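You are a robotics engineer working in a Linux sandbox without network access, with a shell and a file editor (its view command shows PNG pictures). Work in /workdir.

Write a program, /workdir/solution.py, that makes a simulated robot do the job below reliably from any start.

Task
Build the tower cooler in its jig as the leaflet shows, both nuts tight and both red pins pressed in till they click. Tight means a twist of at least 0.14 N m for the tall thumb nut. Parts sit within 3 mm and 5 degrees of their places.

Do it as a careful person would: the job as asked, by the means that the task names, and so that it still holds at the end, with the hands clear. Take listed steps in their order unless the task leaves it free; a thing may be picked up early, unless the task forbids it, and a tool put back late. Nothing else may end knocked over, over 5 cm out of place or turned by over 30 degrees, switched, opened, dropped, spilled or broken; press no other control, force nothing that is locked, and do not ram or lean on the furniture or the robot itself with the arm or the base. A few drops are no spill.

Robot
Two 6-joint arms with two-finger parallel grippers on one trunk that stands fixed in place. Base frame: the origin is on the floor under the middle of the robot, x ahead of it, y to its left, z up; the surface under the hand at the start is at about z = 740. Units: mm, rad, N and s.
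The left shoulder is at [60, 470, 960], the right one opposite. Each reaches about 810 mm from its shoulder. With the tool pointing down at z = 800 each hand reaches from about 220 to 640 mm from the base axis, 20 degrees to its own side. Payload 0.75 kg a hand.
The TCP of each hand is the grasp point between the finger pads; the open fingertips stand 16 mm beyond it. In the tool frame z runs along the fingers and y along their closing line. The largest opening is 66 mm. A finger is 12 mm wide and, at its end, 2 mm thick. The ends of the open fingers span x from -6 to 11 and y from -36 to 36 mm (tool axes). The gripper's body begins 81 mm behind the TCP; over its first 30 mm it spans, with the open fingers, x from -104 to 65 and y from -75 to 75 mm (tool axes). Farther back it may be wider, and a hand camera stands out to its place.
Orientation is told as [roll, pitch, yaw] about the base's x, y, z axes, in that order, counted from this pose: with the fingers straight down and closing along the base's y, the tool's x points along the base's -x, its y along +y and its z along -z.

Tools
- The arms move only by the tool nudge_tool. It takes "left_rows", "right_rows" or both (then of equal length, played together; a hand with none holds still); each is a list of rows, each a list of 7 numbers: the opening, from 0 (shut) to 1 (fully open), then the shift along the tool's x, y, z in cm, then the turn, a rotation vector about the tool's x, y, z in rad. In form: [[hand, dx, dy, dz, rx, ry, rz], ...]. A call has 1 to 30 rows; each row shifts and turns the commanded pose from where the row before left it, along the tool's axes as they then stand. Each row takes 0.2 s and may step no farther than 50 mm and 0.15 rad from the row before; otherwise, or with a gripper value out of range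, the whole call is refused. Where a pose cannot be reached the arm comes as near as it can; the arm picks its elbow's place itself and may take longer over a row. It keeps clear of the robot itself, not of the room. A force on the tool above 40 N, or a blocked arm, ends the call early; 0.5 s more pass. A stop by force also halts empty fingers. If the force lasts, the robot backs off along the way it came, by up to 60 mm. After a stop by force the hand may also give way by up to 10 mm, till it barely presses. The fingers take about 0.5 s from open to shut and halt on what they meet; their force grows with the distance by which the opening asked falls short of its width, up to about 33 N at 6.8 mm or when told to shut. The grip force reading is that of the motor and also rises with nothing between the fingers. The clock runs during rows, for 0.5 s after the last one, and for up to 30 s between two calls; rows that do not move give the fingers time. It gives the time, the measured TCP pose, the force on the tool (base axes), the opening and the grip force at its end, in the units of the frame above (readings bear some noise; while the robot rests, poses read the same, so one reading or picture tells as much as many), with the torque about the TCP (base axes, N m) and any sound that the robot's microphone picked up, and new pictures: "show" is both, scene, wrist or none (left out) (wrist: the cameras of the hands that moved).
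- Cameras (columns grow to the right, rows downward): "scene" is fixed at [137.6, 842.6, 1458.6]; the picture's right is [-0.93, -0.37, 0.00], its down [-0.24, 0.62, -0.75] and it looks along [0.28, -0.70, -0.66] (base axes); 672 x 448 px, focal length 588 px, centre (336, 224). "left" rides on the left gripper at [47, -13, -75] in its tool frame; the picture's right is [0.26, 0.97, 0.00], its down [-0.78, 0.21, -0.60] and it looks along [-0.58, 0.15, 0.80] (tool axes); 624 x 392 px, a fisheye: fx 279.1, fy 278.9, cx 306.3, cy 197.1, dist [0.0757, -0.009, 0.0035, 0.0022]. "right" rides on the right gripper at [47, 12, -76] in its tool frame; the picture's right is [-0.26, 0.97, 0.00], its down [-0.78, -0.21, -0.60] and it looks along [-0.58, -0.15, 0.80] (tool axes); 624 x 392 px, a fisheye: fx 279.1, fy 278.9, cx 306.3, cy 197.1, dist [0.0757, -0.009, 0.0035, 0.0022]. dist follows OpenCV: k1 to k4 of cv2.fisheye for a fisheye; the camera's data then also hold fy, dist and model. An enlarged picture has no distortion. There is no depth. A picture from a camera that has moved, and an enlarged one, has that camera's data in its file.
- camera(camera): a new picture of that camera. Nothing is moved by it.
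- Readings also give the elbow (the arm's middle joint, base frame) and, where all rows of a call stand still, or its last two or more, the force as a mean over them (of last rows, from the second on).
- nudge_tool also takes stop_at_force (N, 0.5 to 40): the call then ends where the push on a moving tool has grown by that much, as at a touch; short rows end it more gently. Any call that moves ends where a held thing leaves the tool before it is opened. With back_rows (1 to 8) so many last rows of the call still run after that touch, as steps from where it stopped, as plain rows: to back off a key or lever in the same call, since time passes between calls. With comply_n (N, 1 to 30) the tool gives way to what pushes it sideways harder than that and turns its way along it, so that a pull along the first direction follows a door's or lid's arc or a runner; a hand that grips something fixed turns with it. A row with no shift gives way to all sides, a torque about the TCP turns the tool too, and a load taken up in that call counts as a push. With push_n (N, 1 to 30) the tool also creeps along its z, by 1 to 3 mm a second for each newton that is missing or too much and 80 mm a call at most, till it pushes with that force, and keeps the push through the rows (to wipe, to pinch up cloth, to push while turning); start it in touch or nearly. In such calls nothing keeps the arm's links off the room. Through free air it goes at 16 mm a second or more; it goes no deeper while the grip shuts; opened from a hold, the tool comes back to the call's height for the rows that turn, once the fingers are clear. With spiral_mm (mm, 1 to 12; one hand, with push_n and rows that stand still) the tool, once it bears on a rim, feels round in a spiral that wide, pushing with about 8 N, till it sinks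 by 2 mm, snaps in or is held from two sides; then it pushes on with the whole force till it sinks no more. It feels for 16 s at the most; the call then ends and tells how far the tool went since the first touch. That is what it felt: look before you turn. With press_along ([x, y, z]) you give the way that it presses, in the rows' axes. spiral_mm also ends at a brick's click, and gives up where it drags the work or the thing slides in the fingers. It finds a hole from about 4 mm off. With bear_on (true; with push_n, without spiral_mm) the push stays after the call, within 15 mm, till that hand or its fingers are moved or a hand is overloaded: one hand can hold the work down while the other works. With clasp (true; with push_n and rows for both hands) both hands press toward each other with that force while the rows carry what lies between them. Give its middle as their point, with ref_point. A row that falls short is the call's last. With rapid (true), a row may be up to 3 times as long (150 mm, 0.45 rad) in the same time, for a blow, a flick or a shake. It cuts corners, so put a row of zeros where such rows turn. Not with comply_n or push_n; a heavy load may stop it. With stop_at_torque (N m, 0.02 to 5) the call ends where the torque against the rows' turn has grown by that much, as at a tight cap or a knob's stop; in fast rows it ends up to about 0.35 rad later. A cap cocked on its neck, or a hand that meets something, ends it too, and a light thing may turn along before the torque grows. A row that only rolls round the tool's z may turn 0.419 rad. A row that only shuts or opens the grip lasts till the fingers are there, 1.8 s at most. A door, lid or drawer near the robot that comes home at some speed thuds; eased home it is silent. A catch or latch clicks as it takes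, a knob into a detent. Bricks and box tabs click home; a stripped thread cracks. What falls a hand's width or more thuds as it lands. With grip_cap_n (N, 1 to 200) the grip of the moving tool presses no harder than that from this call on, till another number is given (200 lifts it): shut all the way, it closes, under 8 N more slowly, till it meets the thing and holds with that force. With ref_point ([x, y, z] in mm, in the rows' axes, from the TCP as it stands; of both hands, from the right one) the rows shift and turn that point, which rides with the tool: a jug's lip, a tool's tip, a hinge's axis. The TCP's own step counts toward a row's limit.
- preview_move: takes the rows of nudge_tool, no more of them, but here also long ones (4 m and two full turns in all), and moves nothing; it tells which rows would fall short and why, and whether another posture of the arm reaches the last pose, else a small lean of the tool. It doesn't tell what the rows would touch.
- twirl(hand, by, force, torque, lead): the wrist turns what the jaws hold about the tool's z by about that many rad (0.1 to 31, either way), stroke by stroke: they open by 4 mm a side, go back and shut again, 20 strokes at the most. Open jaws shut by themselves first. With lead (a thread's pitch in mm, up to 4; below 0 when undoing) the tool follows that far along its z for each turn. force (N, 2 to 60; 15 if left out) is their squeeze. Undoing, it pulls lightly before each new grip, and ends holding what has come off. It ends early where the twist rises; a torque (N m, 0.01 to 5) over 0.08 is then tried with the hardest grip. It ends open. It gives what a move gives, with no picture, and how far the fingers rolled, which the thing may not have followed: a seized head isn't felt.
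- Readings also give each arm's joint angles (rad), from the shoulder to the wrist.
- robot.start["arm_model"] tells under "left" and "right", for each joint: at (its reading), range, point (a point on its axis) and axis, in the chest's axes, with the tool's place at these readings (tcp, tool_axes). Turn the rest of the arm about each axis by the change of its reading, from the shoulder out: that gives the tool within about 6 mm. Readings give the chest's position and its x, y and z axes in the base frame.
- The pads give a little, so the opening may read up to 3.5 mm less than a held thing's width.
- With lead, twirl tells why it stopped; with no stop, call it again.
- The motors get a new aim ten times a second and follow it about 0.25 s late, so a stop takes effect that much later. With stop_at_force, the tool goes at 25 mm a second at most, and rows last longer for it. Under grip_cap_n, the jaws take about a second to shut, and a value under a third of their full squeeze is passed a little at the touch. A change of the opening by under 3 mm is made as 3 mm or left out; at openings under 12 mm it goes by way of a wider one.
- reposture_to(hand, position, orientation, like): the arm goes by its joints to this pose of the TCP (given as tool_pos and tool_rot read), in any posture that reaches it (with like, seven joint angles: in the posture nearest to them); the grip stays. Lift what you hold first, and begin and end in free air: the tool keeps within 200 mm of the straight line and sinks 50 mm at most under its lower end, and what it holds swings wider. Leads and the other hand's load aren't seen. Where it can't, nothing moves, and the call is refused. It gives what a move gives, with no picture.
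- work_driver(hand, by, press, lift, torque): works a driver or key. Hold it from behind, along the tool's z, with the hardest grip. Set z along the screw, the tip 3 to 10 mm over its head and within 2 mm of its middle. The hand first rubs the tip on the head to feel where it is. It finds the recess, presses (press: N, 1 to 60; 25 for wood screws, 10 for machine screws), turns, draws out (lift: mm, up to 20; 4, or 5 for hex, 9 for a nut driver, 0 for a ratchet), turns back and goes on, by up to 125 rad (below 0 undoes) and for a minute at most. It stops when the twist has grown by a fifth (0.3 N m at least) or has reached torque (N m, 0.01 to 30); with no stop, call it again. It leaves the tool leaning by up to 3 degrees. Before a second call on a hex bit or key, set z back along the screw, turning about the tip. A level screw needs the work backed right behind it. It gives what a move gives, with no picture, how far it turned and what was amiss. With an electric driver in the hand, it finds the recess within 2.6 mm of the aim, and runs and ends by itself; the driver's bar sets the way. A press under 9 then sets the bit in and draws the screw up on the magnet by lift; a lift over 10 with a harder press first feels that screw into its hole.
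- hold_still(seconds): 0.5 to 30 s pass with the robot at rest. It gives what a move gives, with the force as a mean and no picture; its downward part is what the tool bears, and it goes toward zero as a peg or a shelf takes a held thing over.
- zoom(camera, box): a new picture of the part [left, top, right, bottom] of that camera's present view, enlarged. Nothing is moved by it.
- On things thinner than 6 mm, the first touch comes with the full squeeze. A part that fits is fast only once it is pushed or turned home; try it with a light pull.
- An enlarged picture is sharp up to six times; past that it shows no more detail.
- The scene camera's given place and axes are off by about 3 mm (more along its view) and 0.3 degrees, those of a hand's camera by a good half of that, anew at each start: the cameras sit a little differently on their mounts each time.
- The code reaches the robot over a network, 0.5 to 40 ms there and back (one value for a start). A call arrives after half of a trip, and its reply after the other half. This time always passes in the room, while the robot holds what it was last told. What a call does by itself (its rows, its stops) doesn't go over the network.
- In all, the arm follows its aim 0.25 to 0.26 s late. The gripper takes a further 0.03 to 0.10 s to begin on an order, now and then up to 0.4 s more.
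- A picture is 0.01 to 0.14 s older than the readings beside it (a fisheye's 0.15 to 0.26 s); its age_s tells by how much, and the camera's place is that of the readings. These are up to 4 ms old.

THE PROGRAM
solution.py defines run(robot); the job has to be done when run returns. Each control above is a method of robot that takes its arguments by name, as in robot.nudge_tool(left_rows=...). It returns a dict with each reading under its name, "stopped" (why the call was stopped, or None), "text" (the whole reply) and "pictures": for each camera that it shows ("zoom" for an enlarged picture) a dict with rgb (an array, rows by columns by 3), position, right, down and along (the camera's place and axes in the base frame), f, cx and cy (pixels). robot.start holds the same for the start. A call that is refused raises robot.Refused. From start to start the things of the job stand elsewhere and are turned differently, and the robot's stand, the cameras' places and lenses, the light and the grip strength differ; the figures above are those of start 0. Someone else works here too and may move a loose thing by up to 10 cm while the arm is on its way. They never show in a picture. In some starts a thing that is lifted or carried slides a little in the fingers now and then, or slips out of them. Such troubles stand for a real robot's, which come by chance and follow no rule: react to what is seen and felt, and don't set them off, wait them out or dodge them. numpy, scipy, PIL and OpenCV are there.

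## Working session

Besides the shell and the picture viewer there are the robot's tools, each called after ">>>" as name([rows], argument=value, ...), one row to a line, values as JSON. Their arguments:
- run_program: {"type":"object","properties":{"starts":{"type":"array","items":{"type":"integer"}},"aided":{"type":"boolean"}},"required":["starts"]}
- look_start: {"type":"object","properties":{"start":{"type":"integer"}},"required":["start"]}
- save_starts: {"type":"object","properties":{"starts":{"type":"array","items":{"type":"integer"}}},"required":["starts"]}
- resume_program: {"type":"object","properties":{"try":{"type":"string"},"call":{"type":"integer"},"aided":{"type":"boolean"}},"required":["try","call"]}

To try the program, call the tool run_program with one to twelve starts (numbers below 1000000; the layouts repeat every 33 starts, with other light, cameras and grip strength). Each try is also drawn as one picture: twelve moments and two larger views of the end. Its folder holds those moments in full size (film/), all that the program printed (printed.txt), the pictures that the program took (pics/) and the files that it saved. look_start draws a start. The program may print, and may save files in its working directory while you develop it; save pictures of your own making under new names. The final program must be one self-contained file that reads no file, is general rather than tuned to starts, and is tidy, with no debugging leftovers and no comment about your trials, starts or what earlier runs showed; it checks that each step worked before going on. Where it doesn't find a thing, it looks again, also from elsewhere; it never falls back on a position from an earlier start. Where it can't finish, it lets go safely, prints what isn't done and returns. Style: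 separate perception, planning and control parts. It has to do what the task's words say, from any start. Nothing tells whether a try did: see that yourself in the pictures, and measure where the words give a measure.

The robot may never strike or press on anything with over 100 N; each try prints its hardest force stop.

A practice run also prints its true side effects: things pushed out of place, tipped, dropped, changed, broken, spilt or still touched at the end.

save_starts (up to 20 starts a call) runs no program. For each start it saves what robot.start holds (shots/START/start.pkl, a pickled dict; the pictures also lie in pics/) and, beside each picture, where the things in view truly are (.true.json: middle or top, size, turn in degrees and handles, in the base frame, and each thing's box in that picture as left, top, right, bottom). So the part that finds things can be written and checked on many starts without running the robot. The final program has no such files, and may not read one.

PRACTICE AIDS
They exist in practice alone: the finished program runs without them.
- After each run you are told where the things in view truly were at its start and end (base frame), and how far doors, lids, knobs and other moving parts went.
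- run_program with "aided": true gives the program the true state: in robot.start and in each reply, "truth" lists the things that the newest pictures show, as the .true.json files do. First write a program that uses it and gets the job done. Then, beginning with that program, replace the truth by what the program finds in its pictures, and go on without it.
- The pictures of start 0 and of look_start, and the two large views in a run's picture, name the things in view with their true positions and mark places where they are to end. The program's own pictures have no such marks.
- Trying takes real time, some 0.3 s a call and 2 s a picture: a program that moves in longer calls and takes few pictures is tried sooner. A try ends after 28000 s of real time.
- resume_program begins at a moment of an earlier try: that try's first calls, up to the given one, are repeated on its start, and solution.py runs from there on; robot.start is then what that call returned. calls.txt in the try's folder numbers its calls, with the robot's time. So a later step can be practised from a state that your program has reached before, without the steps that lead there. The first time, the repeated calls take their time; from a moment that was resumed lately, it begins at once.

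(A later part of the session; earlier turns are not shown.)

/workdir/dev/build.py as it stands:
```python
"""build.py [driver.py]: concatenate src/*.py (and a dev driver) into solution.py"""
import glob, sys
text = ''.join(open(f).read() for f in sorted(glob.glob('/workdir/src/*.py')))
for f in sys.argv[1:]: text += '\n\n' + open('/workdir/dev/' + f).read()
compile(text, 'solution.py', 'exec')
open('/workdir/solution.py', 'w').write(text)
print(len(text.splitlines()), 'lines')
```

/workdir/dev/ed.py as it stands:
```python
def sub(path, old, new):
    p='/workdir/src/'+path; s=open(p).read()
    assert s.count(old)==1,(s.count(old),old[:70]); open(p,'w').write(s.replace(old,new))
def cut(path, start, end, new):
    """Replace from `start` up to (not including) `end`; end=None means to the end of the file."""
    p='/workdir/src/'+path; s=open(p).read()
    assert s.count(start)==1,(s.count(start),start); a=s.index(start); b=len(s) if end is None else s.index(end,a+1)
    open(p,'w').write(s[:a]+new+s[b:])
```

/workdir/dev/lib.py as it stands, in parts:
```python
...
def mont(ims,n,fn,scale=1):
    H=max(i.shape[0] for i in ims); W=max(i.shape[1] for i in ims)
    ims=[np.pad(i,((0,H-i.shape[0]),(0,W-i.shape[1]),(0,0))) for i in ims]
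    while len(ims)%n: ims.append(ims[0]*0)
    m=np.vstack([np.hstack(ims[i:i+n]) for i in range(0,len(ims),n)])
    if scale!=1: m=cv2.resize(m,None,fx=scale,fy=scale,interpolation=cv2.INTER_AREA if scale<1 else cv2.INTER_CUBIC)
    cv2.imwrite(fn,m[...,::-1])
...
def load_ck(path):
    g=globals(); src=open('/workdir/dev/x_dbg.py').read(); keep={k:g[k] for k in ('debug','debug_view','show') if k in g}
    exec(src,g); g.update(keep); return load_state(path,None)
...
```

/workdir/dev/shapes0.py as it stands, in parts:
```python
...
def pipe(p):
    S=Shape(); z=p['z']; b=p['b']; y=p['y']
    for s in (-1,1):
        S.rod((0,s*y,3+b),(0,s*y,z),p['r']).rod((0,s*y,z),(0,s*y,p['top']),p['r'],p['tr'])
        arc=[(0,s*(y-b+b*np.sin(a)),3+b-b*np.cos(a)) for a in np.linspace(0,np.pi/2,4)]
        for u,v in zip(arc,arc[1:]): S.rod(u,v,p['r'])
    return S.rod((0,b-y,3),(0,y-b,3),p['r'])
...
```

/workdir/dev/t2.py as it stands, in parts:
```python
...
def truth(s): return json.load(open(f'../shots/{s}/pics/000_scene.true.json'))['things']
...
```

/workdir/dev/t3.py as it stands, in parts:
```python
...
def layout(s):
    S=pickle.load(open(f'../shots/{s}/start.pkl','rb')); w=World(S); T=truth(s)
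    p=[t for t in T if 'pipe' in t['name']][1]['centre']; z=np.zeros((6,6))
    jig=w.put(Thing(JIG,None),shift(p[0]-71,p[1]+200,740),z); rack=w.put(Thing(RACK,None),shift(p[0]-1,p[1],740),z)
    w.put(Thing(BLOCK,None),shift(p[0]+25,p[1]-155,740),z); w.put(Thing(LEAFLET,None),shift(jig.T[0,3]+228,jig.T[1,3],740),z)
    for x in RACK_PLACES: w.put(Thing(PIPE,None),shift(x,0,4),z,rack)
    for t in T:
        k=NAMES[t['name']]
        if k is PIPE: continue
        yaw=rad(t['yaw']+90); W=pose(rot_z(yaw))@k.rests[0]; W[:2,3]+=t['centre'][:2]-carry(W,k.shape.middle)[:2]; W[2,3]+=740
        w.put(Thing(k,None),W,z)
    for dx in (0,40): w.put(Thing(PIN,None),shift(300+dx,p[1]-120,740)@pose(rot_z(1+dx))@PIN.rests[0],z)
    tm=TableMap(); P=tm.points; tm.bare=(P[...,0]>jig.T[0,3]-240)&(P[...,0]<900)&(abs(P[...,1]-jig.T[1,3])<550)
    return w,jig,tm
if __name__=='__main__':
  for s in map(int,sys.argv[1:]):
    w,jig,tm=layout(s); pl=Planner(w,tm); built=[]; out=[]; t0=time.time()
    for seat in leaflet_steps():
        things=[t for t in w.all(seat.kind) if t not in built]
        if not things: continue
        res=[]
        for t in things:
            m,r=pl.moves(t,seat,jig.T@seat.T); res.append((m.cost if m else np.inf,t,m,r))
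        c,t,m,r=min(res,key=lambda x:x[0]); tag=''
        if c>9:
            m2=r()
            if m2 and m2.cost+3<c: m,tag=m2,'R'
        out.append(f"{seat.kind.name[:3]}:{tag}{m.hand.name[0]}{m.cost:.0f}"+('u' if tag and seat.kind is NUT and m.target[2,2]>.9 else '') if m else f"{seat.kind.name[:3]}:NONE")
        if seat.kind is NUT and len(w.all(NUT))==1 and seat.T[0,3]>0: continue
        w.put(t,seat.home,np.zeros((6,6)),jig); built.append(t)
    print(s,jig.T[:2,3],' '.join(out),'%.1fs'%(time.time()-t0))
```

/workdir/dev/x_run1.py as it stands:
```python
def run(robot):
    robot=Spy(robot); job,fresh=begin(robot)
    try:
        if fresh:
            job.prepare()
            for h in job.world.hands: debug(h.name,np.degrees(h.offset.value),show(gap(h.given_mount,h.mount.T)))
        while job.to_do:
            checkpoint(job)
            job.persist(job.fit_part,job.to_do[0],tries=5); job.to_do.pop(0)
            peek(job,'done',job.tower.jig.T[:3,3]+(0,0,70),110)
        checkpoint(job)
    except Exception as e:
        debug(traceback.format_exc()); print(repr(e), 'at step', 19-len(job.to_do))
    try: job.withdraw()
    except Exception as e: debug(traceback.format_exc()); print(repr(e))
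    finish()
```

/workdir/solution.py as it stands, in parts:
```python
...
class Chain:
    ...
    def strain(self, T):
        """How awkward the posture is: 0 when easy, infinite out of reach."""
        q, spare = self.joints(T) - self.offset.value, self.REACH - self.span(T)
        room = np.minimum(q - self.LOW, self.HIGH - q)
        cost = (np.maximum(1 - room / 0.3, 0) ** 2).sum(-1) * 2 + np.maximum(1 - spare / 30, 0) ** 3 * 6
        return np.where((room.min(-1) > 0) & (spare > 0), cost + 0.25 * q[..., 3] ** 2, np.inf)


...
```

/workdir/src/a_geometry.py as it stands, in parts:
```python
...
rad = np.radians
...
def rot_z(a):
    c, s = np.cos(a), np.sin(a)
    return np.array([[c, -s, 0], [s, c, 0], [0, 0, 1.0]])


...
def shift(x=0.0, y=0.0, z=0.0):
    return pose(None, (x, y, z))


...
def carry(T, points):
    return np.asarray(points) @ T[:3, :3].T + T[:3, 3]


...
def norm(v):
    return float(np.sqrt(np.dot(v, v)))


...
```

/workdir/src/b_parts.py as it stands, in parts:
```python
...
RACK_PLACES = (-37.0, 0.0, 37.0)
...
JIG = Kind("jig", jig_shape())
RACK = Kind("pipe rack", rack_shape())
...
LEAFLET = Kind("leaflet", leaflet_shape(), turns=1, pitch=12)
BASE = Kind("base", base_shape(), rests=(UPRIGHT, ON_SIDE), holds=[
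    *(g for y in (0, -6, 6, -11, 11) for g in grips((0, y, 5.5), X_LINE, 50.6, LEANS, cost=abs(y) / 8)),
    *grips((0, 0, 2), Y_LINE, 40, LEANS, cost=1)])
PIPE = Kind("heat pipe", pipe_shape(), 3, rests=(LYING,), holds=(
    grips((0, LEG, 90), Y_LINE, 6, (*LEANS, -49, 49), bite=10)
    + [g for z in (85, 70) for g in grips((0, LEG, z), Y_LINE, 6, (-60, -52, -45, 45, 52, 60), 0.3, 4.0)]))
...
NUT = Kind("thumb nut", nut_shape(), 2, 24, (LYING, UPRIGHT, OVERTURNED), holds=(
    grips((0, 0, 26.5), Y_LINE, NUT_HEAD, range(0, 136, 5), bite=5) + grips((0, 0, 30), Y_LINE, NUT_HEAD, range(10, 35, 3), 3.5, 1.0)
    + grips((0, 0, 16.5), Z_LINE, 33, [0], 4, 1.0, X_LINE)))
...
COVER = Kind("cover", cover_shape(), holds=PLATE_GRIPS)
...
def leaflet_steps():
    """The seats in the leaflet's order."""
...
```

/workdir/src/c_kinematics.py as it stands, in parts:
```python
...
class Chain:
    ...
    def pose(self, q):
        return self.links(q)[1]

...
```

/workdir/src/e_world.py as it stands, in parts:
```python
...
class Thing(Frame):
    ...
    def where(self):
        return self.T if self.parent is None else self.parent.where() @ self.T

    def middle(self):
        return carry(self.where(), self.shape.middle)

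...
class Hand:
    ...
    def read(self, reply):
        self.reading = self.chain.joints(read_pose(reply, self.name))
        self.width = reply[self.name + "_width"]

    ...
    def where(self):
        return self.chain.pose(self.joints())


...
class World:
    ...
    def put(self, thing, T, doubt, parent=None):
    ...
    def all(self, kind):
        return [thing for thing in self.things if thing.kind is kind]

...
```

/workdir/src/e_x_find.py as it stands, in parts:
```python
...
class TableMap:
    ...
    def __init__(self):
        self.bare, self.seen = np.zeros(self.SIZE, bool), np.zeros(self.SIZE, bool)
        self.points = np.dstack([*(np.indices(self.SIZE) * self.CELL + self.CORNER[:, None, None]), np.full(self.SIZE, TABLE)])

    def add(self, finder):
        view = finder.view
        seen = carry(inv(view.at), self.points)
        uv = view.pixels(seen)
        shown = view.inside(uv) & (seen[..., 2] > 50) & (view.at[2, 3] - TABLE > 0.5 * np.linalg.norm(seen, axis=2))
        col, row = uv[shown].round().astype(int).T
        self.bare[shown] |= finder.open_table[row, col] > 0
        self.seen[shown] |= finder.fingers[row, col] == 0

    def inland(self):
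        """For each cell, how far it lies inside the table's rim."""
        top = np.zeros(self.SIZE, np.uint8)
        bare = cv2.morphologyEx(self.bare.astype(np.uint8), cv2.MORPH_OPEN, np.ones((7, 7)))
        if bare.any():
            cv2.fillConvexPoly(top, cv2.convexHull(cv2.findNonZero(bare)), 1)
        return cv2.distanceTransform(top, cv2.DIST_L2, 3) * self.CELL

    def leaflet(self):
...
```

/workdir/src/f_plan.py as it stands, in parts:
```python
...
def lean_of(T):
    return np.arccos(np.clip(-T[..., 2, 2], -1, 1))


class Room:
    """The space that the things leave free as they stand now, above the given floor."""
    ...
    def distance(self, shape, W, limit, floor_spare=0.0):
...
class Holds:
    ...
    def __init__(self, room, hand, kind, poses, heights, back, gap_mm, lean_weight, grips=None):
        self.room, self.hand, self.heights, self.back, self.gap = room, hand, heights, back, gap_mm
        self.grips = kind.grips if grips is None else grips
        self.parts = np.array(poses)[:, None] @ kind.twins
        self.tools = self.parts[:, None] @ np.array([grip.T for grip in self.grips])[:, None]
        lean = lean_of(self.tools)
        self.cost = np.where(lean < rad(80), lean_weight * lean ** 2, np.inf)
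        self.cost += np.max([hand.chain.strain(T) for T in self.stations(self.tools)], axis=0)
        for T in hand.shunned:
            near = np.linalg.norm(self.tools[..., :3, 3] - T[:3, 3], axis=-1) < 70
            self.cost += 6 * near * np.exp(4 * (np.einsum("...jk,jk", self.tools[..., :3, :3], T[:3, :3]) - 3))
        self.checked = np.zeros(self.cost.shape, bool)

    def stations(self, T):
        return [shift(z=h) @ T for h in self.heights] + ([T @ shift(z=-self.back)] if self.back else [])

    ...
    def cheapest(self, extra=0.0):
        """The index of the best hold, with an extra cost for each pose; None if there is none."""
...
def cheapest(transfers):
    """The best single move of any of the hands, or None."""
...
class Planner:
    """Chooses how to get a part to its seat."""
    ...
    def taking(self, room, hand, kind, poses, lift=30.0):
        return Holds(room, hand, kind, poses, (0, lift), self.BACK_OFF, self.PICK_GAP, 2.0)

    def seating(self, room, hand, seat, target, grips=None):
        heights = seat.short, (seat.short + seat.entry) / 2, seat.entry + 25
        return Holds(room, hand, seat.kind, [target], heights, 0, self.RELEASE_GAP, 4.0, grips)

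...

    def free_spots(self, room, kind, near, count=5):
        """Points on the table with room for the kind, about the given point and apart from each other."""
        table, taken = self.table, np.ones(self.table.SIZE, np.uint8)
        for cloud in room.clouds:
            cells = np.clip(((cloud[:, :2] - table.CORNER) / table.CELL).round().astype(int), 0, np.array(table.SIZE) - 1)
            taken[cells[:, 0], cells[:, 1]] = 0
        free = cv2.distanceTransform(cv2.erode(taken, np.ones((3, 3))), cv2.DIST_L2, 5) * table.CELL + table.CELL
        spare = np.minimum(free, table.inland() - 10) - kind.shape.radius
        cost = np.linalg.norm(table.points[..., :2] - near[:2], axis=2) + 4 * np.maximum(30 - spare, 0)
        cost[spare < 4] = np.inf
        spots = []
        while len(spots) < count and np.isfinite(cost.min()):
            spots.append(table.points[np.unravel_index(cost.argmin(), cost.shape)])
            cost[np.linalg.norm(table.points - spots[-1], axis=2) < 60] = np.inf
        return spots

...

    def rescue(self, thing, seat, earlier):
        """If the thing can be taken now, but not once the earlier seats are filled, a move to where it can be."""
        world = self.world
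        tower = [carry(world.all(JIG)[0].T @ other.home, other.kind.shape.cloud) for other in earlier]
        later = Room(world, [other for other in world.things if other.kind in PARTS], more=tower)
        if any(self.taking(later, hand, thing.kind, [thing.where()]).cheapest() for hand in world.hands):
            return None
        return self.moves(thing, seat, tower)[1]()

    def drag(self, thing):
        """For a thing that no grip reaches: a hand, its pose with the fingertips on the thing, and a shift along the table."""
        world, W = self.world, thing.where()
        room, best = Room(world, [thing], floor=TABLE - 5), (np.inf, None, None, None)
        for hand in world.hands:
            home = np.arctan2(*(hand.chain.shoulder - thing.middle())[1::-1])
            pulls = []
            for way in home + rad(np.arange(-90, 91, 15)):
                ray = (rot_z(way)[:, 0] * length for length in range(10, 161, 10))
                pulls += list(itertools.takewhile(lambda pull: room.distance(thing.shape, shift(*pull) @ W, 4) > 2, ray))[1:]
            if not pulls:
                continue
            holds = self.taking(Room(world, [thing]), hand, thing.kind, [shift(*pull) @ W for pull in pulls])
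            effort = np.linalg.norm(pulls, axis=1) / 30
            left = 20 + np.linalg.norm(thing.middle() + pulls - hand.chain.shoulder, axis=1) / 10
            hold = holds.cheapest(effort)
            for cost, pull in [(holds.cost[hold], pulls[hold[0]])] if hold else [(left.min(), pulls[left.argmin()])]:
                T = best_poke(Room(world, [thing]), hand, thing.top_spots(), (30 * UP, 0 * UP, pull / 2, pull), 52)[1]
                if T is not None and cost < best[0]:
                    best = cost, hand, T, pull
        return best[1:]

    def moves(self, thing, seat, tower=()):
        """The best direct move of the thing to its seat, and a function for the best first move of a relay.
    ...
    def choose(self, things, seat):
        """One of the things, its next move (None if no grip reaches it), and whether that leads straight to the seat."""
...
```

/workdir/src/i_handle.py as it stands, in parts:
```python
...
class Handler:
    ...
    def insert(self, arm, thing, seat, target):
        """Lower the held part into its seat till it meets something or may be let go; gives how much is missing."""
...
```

```bash
cd /workdir/dev; cat > /tmp/e.py <<'EOF'
import re
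s=open('t3.py').read()
a=s.index("if __name__=='__main__':")
s=s[:a]+'''if __name__=='__main__':
  for s in map(int,sys.argv[1:]):
    w,jig,tm=layout(s); pl=Planner(w,tm); built=[]; out=[]; t0=time.time(); S=leaflet_steps(); z=np.zeros((6,6))
    for i,seat in enumerate(S):
        if S[i-1].kind is not seat.kind:
            for t in w.all(seat.kind):
                m=pl.rescue(t,seat,S[:i])
                if m: out.append(f'RESCUE {t.kind} {t.middle()[:2].round()}->{m.target[:2,3].round()}'); w.put(t,m.target,z)
    for seat in S:
        things=[t for t in w.all(seat.kind) if t not in built]
        if not things: continue
        for k in range(5):
            t,m,direct=pl.choose(things,seat)
            if m is None:
                h,T,pull=pl.drag(t)
                if h is None: out.append(f'{seat.kind}:NONE {t.middle()[:2].round()}'); break
                out.append(f'DRAG{h.name[0]}{t.middle()[:2].round()}{pull[:2].round()}L{np.degrees(lean_of(T)):.0f}'); w.put(t,shift(*pull)@t.T,z); continue
            out.append(f"{seat.kind.name[:3]}:{'' if direct else 'R'}{m.hand.name[0]}{m.cost:.0f}")
            if direct: break
            w.put(t,m.target,z)
        w.put(t,seat.home,np.zeros((6,6)),jig); built.append(t)
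    print(s,jig.T[:2,3],' '.join(out),'%.1fs'%(time.time()-t0))
'''
open('t3.py','w').write(s)
EOF
python3 /tmp/e.py; (python3 t3.py 0 1 3 5 6 8 > /tmp/a.txt 2>&1 &  python3 t3.py 11 12 15 17 18 16 > /tmp/b.txt 2>&1; wait); cat /tmp/a.txt /tmp/b.txt
```

```text
0 [460.  50.] bas:r9 hea:r3 hea:r3 hea:r2 bri:r3 thu:Rr5 thu:r4 cop:l0 cop:l1 alu:l0 alu:l0 alu:l0 alu:l0 DRAGl[712. 322.][-68.  15.]L24 alu:l1 cov:l2 fan:r4 fan:r4 red:Rr7 red:r5 red:r6 8.8s
1 [ 460. -100.] RESCUE aluminium pack [583.  29.]->[305. -60.] bas:r0 hea:r0 hea:r0 hea:r0 bri:r0 thu:r5 cop:r1 cop:l6 alu:r0 alu:l6 alu:l6 alu:l7 DRAGr[ 617. -100.][-40. -45.]L24 alu:r3 cov:l7 fan:r0 fan:r9 red:Rr7 red:l5 red:r5 5.4s
3 [410. 100.] bas:Rr1 bas:l1 hea:r6 hea:r6 hea:r5 bri:l2 thu:Rr7 thu:r6 cop:l0 cop:l4 alu:l0 alu:l0 alu:l0 alu:l0 alu:l0 cover:NONE [650. 309.] fan:l0 fan:r2 red:Rr7 red:r5 red:r6 16.4s
5 [460.   0.] bas:r3 hea:r1 hea:r1 hea:r0 bri:r2 thu:r6 cop:l1 cop:l1 alu:l1 alu:l1 alu:r1 alu:l2 DRAGl[614. -21.][-4. 70.]L44 alu:l3 cov:l3 fan:r2 fan:r2 red:Rr8 red:r5 red:r5 9.4s
6 [460.   0.] RESCUE cover [545.  83.]->[295. 250.] bas:r3 hea:r1 hea:r1 hea:r0 bri:r1 thu:r7 cop:l1 cop:l1 alu:l1 alu:l1 alu:l1 alu:l1 alu:l1 cov:l3 fan:r2 fan:r1 red:Rr8 red:r5 red:r5 8.1s
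8 [ 510. -150.] bas:r1 hea:r0 hea:r0 hea:r0 bri:r0 thu:Rr5 thu:r4 cop:r0 DRAGr[ 677. -117.][-55. -95.]L36 cop:r5 alu:r3 alu:Rl0 alu:r0 alu:Rl0 alu:r0 alu:Rl1 alu:r0 alu:Rl4 alu:r0 cov:Rl7 cov:r2 fan:r0 fan:r0 red:Rr7 red:r5 red:r5 6.7s
11 [460. -50.] bas:r1 hea:r0 hea:r0 hea:r0 bri:r0 thu:r4 cop:r0 cop:l3 alu:l2 alu:l3 alu:l3 alu:l4 DRAGl[584.  57.][-83.  36.]L24 alu:Rl1 alu:r0 cov:l5 fan:r1 fan:Rr2 fan:r0 red:Rr7 red:l5 red:r5 9.1s
12 [410.   0.] bas:r1 hea:r0 hea:r0 hea:r0 bri:r0 thu:Rr5 thu:r4 cop:l1 cop:l3 alu:l0 alu:l0 alu:l0 alu:l0 alu:l1 DRAGl[687. 275.][-48.  15.]L20 cov:l3 fan:r1 fan:r0 red:Rr8 red:r6 red:r6 15.0s
15 [460. -50.] RESCUE aluminium pack [600. -46.]->[ 300. -230.] bas:r1 hea:r0 hea:r0 hea:r0 bri:r0 thu:r4 cop:l2 cop:l3 alu:r0 alu:l2 alu:l3 alu:l3 alu:l3 cov:l5 fan:r1 fan:r0 red:Rr7 red:l5 red:r5 6.5s
17 [460. 150.] DRAGr[ 448. -198.][-20.  -2.]L0 DRAGr[ 428. -200.][-12.  16.]L0 DRAGr[ 416. -184.][  3. -20.]L0 DRAGr[ 419. -203.][ 12. -16.]L0 DRAGr[ 431. -219.][-11.  17.]L0 hea:l4 hea:l7 hea:Rr5 hea:l4 bri:l0 thu:Rr4 thu:l4 cop:l0 cop:l0 alu:l0 alu:l0 alu:l0 alu:l5 DRAGl[720. 407.][-19.  23.]L24 alu:l2 cov:l2 fan:l8 fan:Rr0 fan:l0 red:Rr7 red:l5 red:l9 12.0s
18 [460.  50.] RESCUE thumb nut [573. -30.]->[275.  70.] bas:r9 hea:r3 hea:r3 hea:r2 bri:r5 thu:r2 cop:l0 cop:l1 alu:l0 alu:l0 alu:l0 alu:l0 alu:l1 cov:l2 fan:r4 fan:r2 red:Rr7 red:r5 red:r6 7.3s
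16 [510.   0.] bas:r9 hea:r2 hea:r2 hea:r1 bri:l3 thu:r5 cop:l3 cop:l3 alu:l3 alu:l3 alu:r3 alu:l3 alu:l4 cov:l5 fan:r5 fan:r2 red:Rr7 red:r5 red:r7 4.6s
```

```bash
cd /workdir/dev; python3 - <<'EOF'
from t3 import *
ims=[cv2.imread(f'../shots/{s}/pics/000_scene.png')[...,::-1] for s in (3,17)]
mont([gam(i,.8) for i in ims],2,'../v/m.png',1.4)
for s in (3,17):
    for t in truth(s):
        if t['name'] in('top cover','grooved base','clamp bridge'): print(s,t['name'],t['centre'],t['yaw'])
EOF
```

```text
3 grooved base [270.0, -287.0, 755.0] -168.0
3 clamp bridge [285.0, -149.0, 758.0] -76.0
3 top cover [650.0, 309.0, 748.0] -166.0
17 grooved base [448.0, -198.0, 755.0] 113.0
17 clamp bridge [329.0, 4.0, 758.0] -46.0
17 top cover [463.0, 304.0, 748.0] 156.0
```

View /workdir/v/m.png

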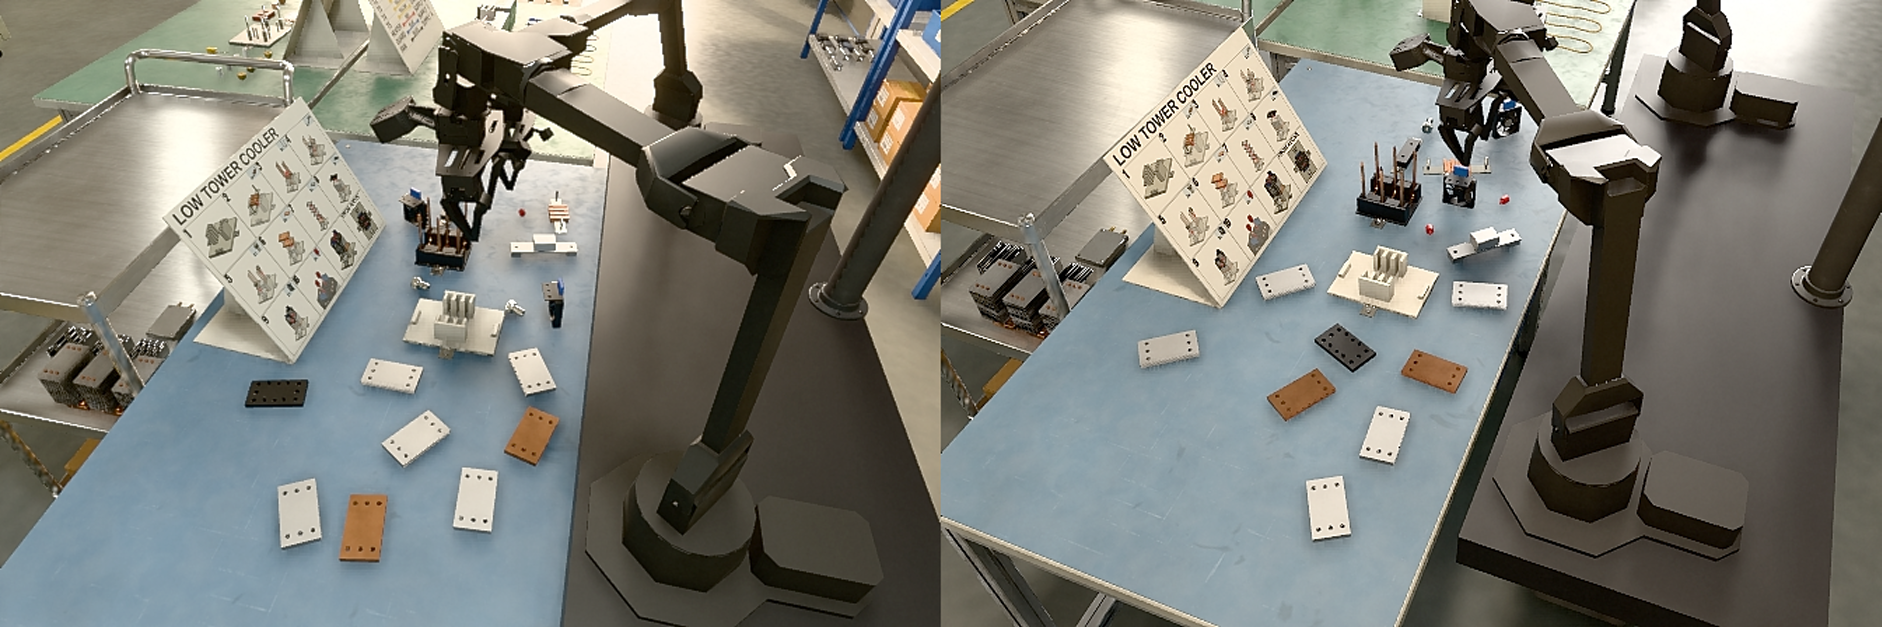

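```bash
cd /workdir/dev; python3 - <<'EOF'
from t3 import *
w,jig,tm=layout(17); pl=Planner(w,tm); t=w.all(BASE)[0]; seat=leaflet_steps()[0]
for x in w.things: print(x.kind,x.middle()[:2].round(),end='; ')
room=Room(w,[t]); print()
print(np.array(pl.free_spots(room,BASE,np.array([310.,-40]),14))[:,:2].tolist())
for h in w.hands:
    H=pl.seating(room,h,seat,jig.T@seat.T); i=H.cheapest(); print(h.name,i and H.cost[i], np.isfinite(H.cost).sum())
    H=pl.taking(room,h,BASE,[t.T]); i=H.cheapest(); print(h.name,i and H.cost[i])
w,jig,tm=layout(3); pl=Planner(w,tm); t=w.all(COVER)[0]
for x in w.things: print(x.kind,x.middle()[:2].round(),end='; ')
print(w.all(LEAFLET)[0].T[:3,3], Room(w,[t],floor=0).distance(t.shape,t.T,20))
EOF
grep -h leaflet ../runs/021_start*/log.txt | head; python3 - <<'EOF'
import sys; sys.path.insert(0,'/workdir/dev')
from lib import *
for s in (4,7,9,10):
    j=load_ck(f'/workdir/runs/021_start{s}/ck_00.pkl'); w=j.world
    print(s,w.all(JIG)[0].T[:2,3].round(),w.all(LEAFLET)[0].T[:2,3],np.degrees(np.arctan2(*w.all(LEAFLET)[0].T[1::-1,0])))
EOF
```

```text
jig [460. 150.]; pipe rack [530. -50.]; pin block [ 556. -205.]; leaflet [788. 150.]; heat pipe [493. -50.]; heat pipe [530. -50.]; heat pipe [567. -50.]; base [ 448. -198.]; bridge [329.   4.]; copper pack [485. 414.]; copper pack [315. 299.]; aluminium pack [367. 577.]; aluminium pack [300. 118.]; aluminium pack [340. 438.]; aluminium pack [720. 407.]; aluminium pack [617. 206.]; cover [463. 304.]; fan [412. -94.]; fan [ 402. -357.]; thumb nut [ 322. -335.]; red pin [ 306. -160.]; red pin [ 329. -172.]; 
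[[435.0, -210.0], [385.0, -250.0], [465.0, -265.0], [670.0, -165.0], [670.0, -225.0], [615.0, 70.0], [665.0, -285.0], [730.0, -165.0], [730.0, -225.0], [725.0, -285.0], [785.0, -190.0], [780.0, -260.0], [600.0, 340.0], [615.0, 495.0]]
left 0.0 264
left None
right None 0
right 0.0
jig [410. 100.]; pipe rack [ 480. -100.]; pin block [ 506. -255.]; leaflet [738. 100.]; heat pipe [ 443. -100.]; heat pipe [ 480. -100.]; heat pipe [ 517. -100.]; base [ 270. -287.]; bridge [ 285. -149.]; copper pack [440. 494.]; copper pack [245. 302.]; aluminium pack [304. 423.]; aluminium pack [412. 344.]; aluminium pack [531. 493.]; aluminium pack [483. 235.]; aluminium pack [263. 177.]; cover [650. 309.]; fan [ 570. -186.]; fan [251.  36.]; thumb nut [312.  40.]; red pin [ 306. -210.]; red pin [ 329. -222.]; [638. 100. 740.] 0.0
[37 57] leaflet 0.9645204
[37 60] leaflet 0.9605263
[36 56] leaflet 0.9513798
[37 60] leaflet 0.94345826
4 [ 461. -104.] [ 695. -100.] -4.5
7 [407.  -0.] [625.   5.] 3.0000000000000004
9 [411. -49.] [ 630. -140.] -1.5000000000000002
10 [462.  -5.] [700. -70.] 3.0000000000000004
```

```bash
cd /workdir/dev; cat > /tmp/e.py <<'EOF'
from ed import *
cut('f_plan.py','    def free_spots(self, room, kind, near, count=5):','    def rescue','''    def free_spots(self, room, kind, near):
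        """Yield points on the table that may have room for the kind, the nearest and roomiest first."""
        table, taken = self.table, np.ones(self.table.SIZE, np.uint8)
        for cloud in room.clouds:
            cells = np.clip(((cloud[:, :2] - table.CORNER) / table.CELL).round().astype(int), 0, np.array(table.SIZE) - 1)
            taken[cells[:, 0], cells[:, 1]] = 0
        free = cv2.distanceTransform(cv2.erode(taken, np.ones((3, 3))), cv2.DIST_L2, 5) * table.CELL + table.CELL
        free = np.minimum(free, table.inland() - 10)
        cost = np.linalg.norm(table.points[..., :2] - near[:2], axis=2) + 3 * np.maximum(kind.shape.radius + 30 - free, 0)
        cost[free < kind.shape.radius / 2 + 12] = np.inf
        while np.isfinite(cost.min()):
            spot = table.points[np.unravel_index(cost.argmin(), cost.shape)]
            cost[np.linalg.norm(table.points - spot, axis=2) < 45] = np.inf
            yield spot

    def resting_poses(self, room, thing, near):
        """Where the thing could wait: a pipe in the rack, other parts at free spots, turned every way."""
        kind, poses = thing.kind, []
        if kind is PIPE:
            slots = [self.world.all(RACK)[0].T @ shift(x, 0, 4.5) for x in RACK_PLACES]
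            others = [pipe.where()[:3, 3] for pipe in self.world.all(PIPE) if pipe is not thing]
            return [W for W in slots if all(norm(other - W[:3, 3]) > 15 for other in others)]
        rests = kind.rests[:2 if kind is NUT or thing.where()[2, 2] < -0.7 else 1]
        for spot, rest in ((spot, rest) for spot in self.free_spots(room, kind, near) for rest in rests):
            middle = carry(rest, kind.shape.middle) * (1, 1, 0)
            yaws = rad(np.arange(0, 360 / (len(kind.twins) if rest[2, 2] > 0.99 else 1), 22.5))
            turned = [pose(rot_z(yaw), spot - rot_z(yaw) @ middle) @ rest for yaw in yaws]
            poses += [W for W in turned if room.distance(kind.shape, W, 9, 20) > 8 and self.table.carries(carry(W, kind.shape.corners))]
            if len(poses) > 80:
                break
        return poses

''')
sub('e_x_find.py','''    def inland(self):
        """For each cell, how far it lies inside the table's rim."""
        top = np.zeros(self.SIZE, np.uint8)
        bare = cv2.morphologyEx(self.bare.astype(np.uint8), cv2.MORPH_OPEN, np.ones((7, 7)))
        if bare.any():
            cv2.fillConvexPoly(top, cv2.convexHull(cv2.findNonZero(bare)), 1)
        return cv2.distanceTransform(top, cv2.DIST_L2, 3) * self.CELL
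''','''    def find_rim(self):
        """Work out for each cell how far it lies inside the table's rim."""
        top = np.zeros(self.SIZE, np.uint8)
        bare = cv2.morphologyEx(self.bare.astype(np.uint8), cv2.MORPH_OPEN, np.ones((7, 7)))
        if bare.any():
            cv2.fillConvexPoly(top, cv2.convexHull(cv2.findNonZero(bare)), 1)
        self.inland = cv2.distanceTransform(top, cv2.DIST_L2, 3) * self.CELL

    def cells(self, points):
        return tuple(np.clip(((points[..., :2] - self.CORNER) / self.CELL).round().astype(int), 0, np.array(self.SIZE) - 1).T)

    def carries(self, points):
        """Whether the points lie well inside the table's rim."""
        return self.inland[self.cells(points)].min() > 14
''')
sub('e_x_find.py','''        self.seen[shown] |= finder.fingers[row, col] == 0
''','''        self.seen[shown] |= finder.fingers[row, col] == 0
        self.find_rim()
''')
sub('e_x_find.py','''        self.bare, self.seen = np.zeros(self.SIZE, bool), np.zeros(self.SIZE, bool)
''','''        self.bare, self.seen, self.inland = np.zeros(self.SIZE, bool), np.zeros(self.SIZE, bool), np.zeros(self.SIZE)
''')
sub('f_plan.py','''            cells = np.clip(((cloud[:, :2] - table.CORNER) / table.CELL).round().astype(int), 0, np.array(table.SIZE) - 1)
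            taken[cells[:, 0], cells[:, 1]] = 0
''','''            taken[table.cells(cloud)] = 0
''')
sub('f_plan.py','table.inland() - 10','table.inland - 10')
sub('h_scout.py','''        world = self.world
        inland = self.table.inland()
        cell = lambda p: tuple(np.clip(((p[:2] - self.table.CORNER) / self.table.CELL).astype(int), 0, np.array(inland.shape) - 1))
        riddles = []
        for point in self.riddles:
            if inland[cell(point)] > 15 and all''','''        world, riddles = self.world, []
        for point in self.riddles:
            if self.table.carries(point) and all''')
sub('f_plan.py','''                ray = (rot_z(way)[:, 0] * length for length in range(10, 161, 10))
                pulls += list(itertools.takewhile(lambda pull: room.distance(thing.shape, shift(*pull) @ W, 4) > 2, ray))[1:]''','''                ray = (rot_z(way)[:, 0] * length for length in range(10, 161, 10))
                pulls += list(itertools.takewhile(lambda pull: room.distance(thing.shape, shift(*pull) @ W, 4) > 2, ray))[2:]''')
s=open('t3.py').read()
s=s.replace("    return w,jig,tm\n","    tm.find_rim()\n    if s==3: w.all(LEAFLET)[0].T[1,3]-=80\n    return w,jig,tm\n"); open('t3.py','w').write(s)
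EOF
PYTHONPATH=. python3 /tmp/e.py;  (python3 t3.py 17 8 > /tmp/a.txt 2>&1 &  python3 t3.py 3 11 > /tmp/b.txt 2>&1; wait); cat /tmp/a.txt /tmp/b.txt
```

```text
17 [460. 150.] bas:Rr2 bas:l1 hea:l4 hea:l7 hea:Rr5 hea:l4 bri:l0 thu:Rr4 thu:l4 cop:l0 cop:l0 alu:l0 alu:l0 alu:l0 alu:l5 DRAGl[720. 407.][-19.  23.]L24 alu:l2 cov:l2 fan:l8 fan:Rr0 fan:l0 red:Rr7 red:l5 red:l9 8.1s
8 [ 510. -150.] bas:r1 hea:r0 hea:r0 hea:r0 bri:r0 thu:Rr5 thu:r4 cop:r0 DRAGr[ 677. -117.][-55. -95.]L36 cop:r5 alu:r3 alu:Rl0 alu:r0 alu:Rl0 alu:r0 alu:Rl0 alu:r0 alu:Rl4 alu:r0 cov:Rl7 cov:r2 fan:r0 fan:r0 red:Rr7 red:r5 red:r5 8.7s
3 [410. 100.] bas:Rr1 bas:l1 hea:r6 hea:r6 hea:r5 bri:l2 thu:Rr7 thu:r5 cop:l0 cop:l4 alu:l0 alu:l0 alu:l0 alu:l0 alu:l0 cov:l3 fan:l0 fan:r2 red:Rr7 red:r5 red:r6 14.7s
11 [460. -50.] bas:r1 hea:r0 hea:r0 hea:r0 bri:r0 thu:r4 cop:r0 cop:l3 alu:l2 alu:l3 alu:l3 alu:l4 DRAGl[584.  57.][-83.  36.]L24 alu:Rl1 alu:r0 cov:l5 fan:r1 fan:Rr2 fan:r0 red:Rr7 red:l5 red:r5 9.4s
```

```bash
cd /workdir/dev; python3 - <<'EOF'
import resource,sys
from t3 import *
m=lambda: resource.getrusage(resource.RUSAGE_SELF).ru_maxrss//1024
print(m())
w,jig,tm=layout(17); pl=Planner(w,tm); S=leaflet_steps(); print(m())
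for i in (0,1,5,7,15,17):
    t0=time.time(); t=w.all(S[i].kind)[0]; d,r=pl.moves(t,S[i]); r(); print(t.kind,len(t.kind.grips),m(),round(time.time()-t0,1))
EOF
free -m; nproc
```

```text
85
93
base 156 126 0.3
heat pipe 54 126 0.0
thumb nut 76 284 1.2
copper pack 78 284 0.5
fan 60 284 0.1
red pin 56 284 1.1
               total        used        free      shared  buff/cache   available
Mem:            3984         386        3481          13         341        3598
Swap:              0           0           0
2
```

```bash
cd /workdir/dev; cat > /tmp/e.py <<'EOF'
from ed import *
sub('f_plan.py','''        self.cost += np.max([hand.chain.strain(T) for T in self.stations(self.tools)], axis=0)
''','''        for cost, tools in zip(self.cost, self.tools):
            able = np.isfinite(cost)
            cost[able] += np.max([hand.chain.strain(T) for T in self.stations(tools[able])], axis=0)
''')
EOF
PYTHONPATH=. python3 /tmp/e.py; python3 - <<'EOF'
import resource,sys
from t3 import *
m=lambda: resource.getrusage(resource.RUSAGE_SELF).ru_maxrss//1024
w,jig,tm=layout(17); pl=Planner(w,tm); S=leaflet_steps(); print(m())
for i in (0,1,5,7,15,17):
    t0=time.time(); t=w.all(S[i].kind)[0]; d,r=pl.moves(t,S[i]); x=r(); print(t.kind,len(t.kind.grips),m(),round(time.time()-t0,1),x and x.cost)
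EOF
python3 -m pyflakes ../solution.py 2>&1 | head; python3 build.py x_dbg.py x_run1.py
```

```text
93
base 156 107 0.4 1.8998977069560739
heat pipe 54 107 0.0 3.7964981532401927
thumb nut 76 177 1.0 4.619084555435192
copper pack 78 177 0.6 0.309421995488012
fan 60 177 0.2 0.1707490241093942
red pin 56 177 0.9 None
python3.13: No module named pyflakes
2553 lines
```

```bash
cd /workdir/dev; cat > names.py <<'EOF'
"""names.py file: undefined globals, unused globals and attributes that are never defined or never used"""
import ast,sys,builtins,symtable,re,collections
src=open(sys.argv[1] if len(sys.argv)>1 else '/workdir/solution.py').read(); top=symtable.symtable(src,'s','exec')
defined={s.get_name() for s in top.get_symbols() if s.is_assigned() or s.is_imported() or s.is_namespace()}|set(dir(builtins))
def walk(t):
    for s in t.get_symbols():
        if s.is_global() and s.is_referenced() and s.get_name() not in defined: print('undefined',s.get_name(),'in',t.get_name())
    for c in t.get_children(): walk(c)
walk(top)
words=collections.Counter(re.findall(r'\w+',src)); tree=ast.parse(src)
names={n.name for n in ast.walk(tree) if isinstance(n,(ast.FunctionDef,ast.ClassDef))}|{n.attr for n in ast.walk(tree) if isinstance(n,ast.Attribute) and isinstance(n.ctx,ast.Store)}|{n.id for n in ast.walk(tree) if isinstance(n,ast.Name) and isinstance(n.ctx,ast.Store)}
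print('once:',sorted(n for n in names if words[n]==1))
own={'self','arm','hand','world','tower','scout','planner','handler','thing','seat','chain','room','table','view','job','move','grip','kind'}
print('attr?',sorted({n.attr for n in ast.walk(tree) if isinstance(n,ast.Attribute) and n.attr not in names and (getattr(n.value,'id',None) in own or getattr(n.value,'attr',None) in own)}))
EOF
python3 names.py
```

```text
once: ['PIN_HEIGHT', '__getattr__', '__repr__', 'blend', 'build', 'persistent_id', 'persistent_load', 'reducer_override', 'wrap']
attr? ['min']
```

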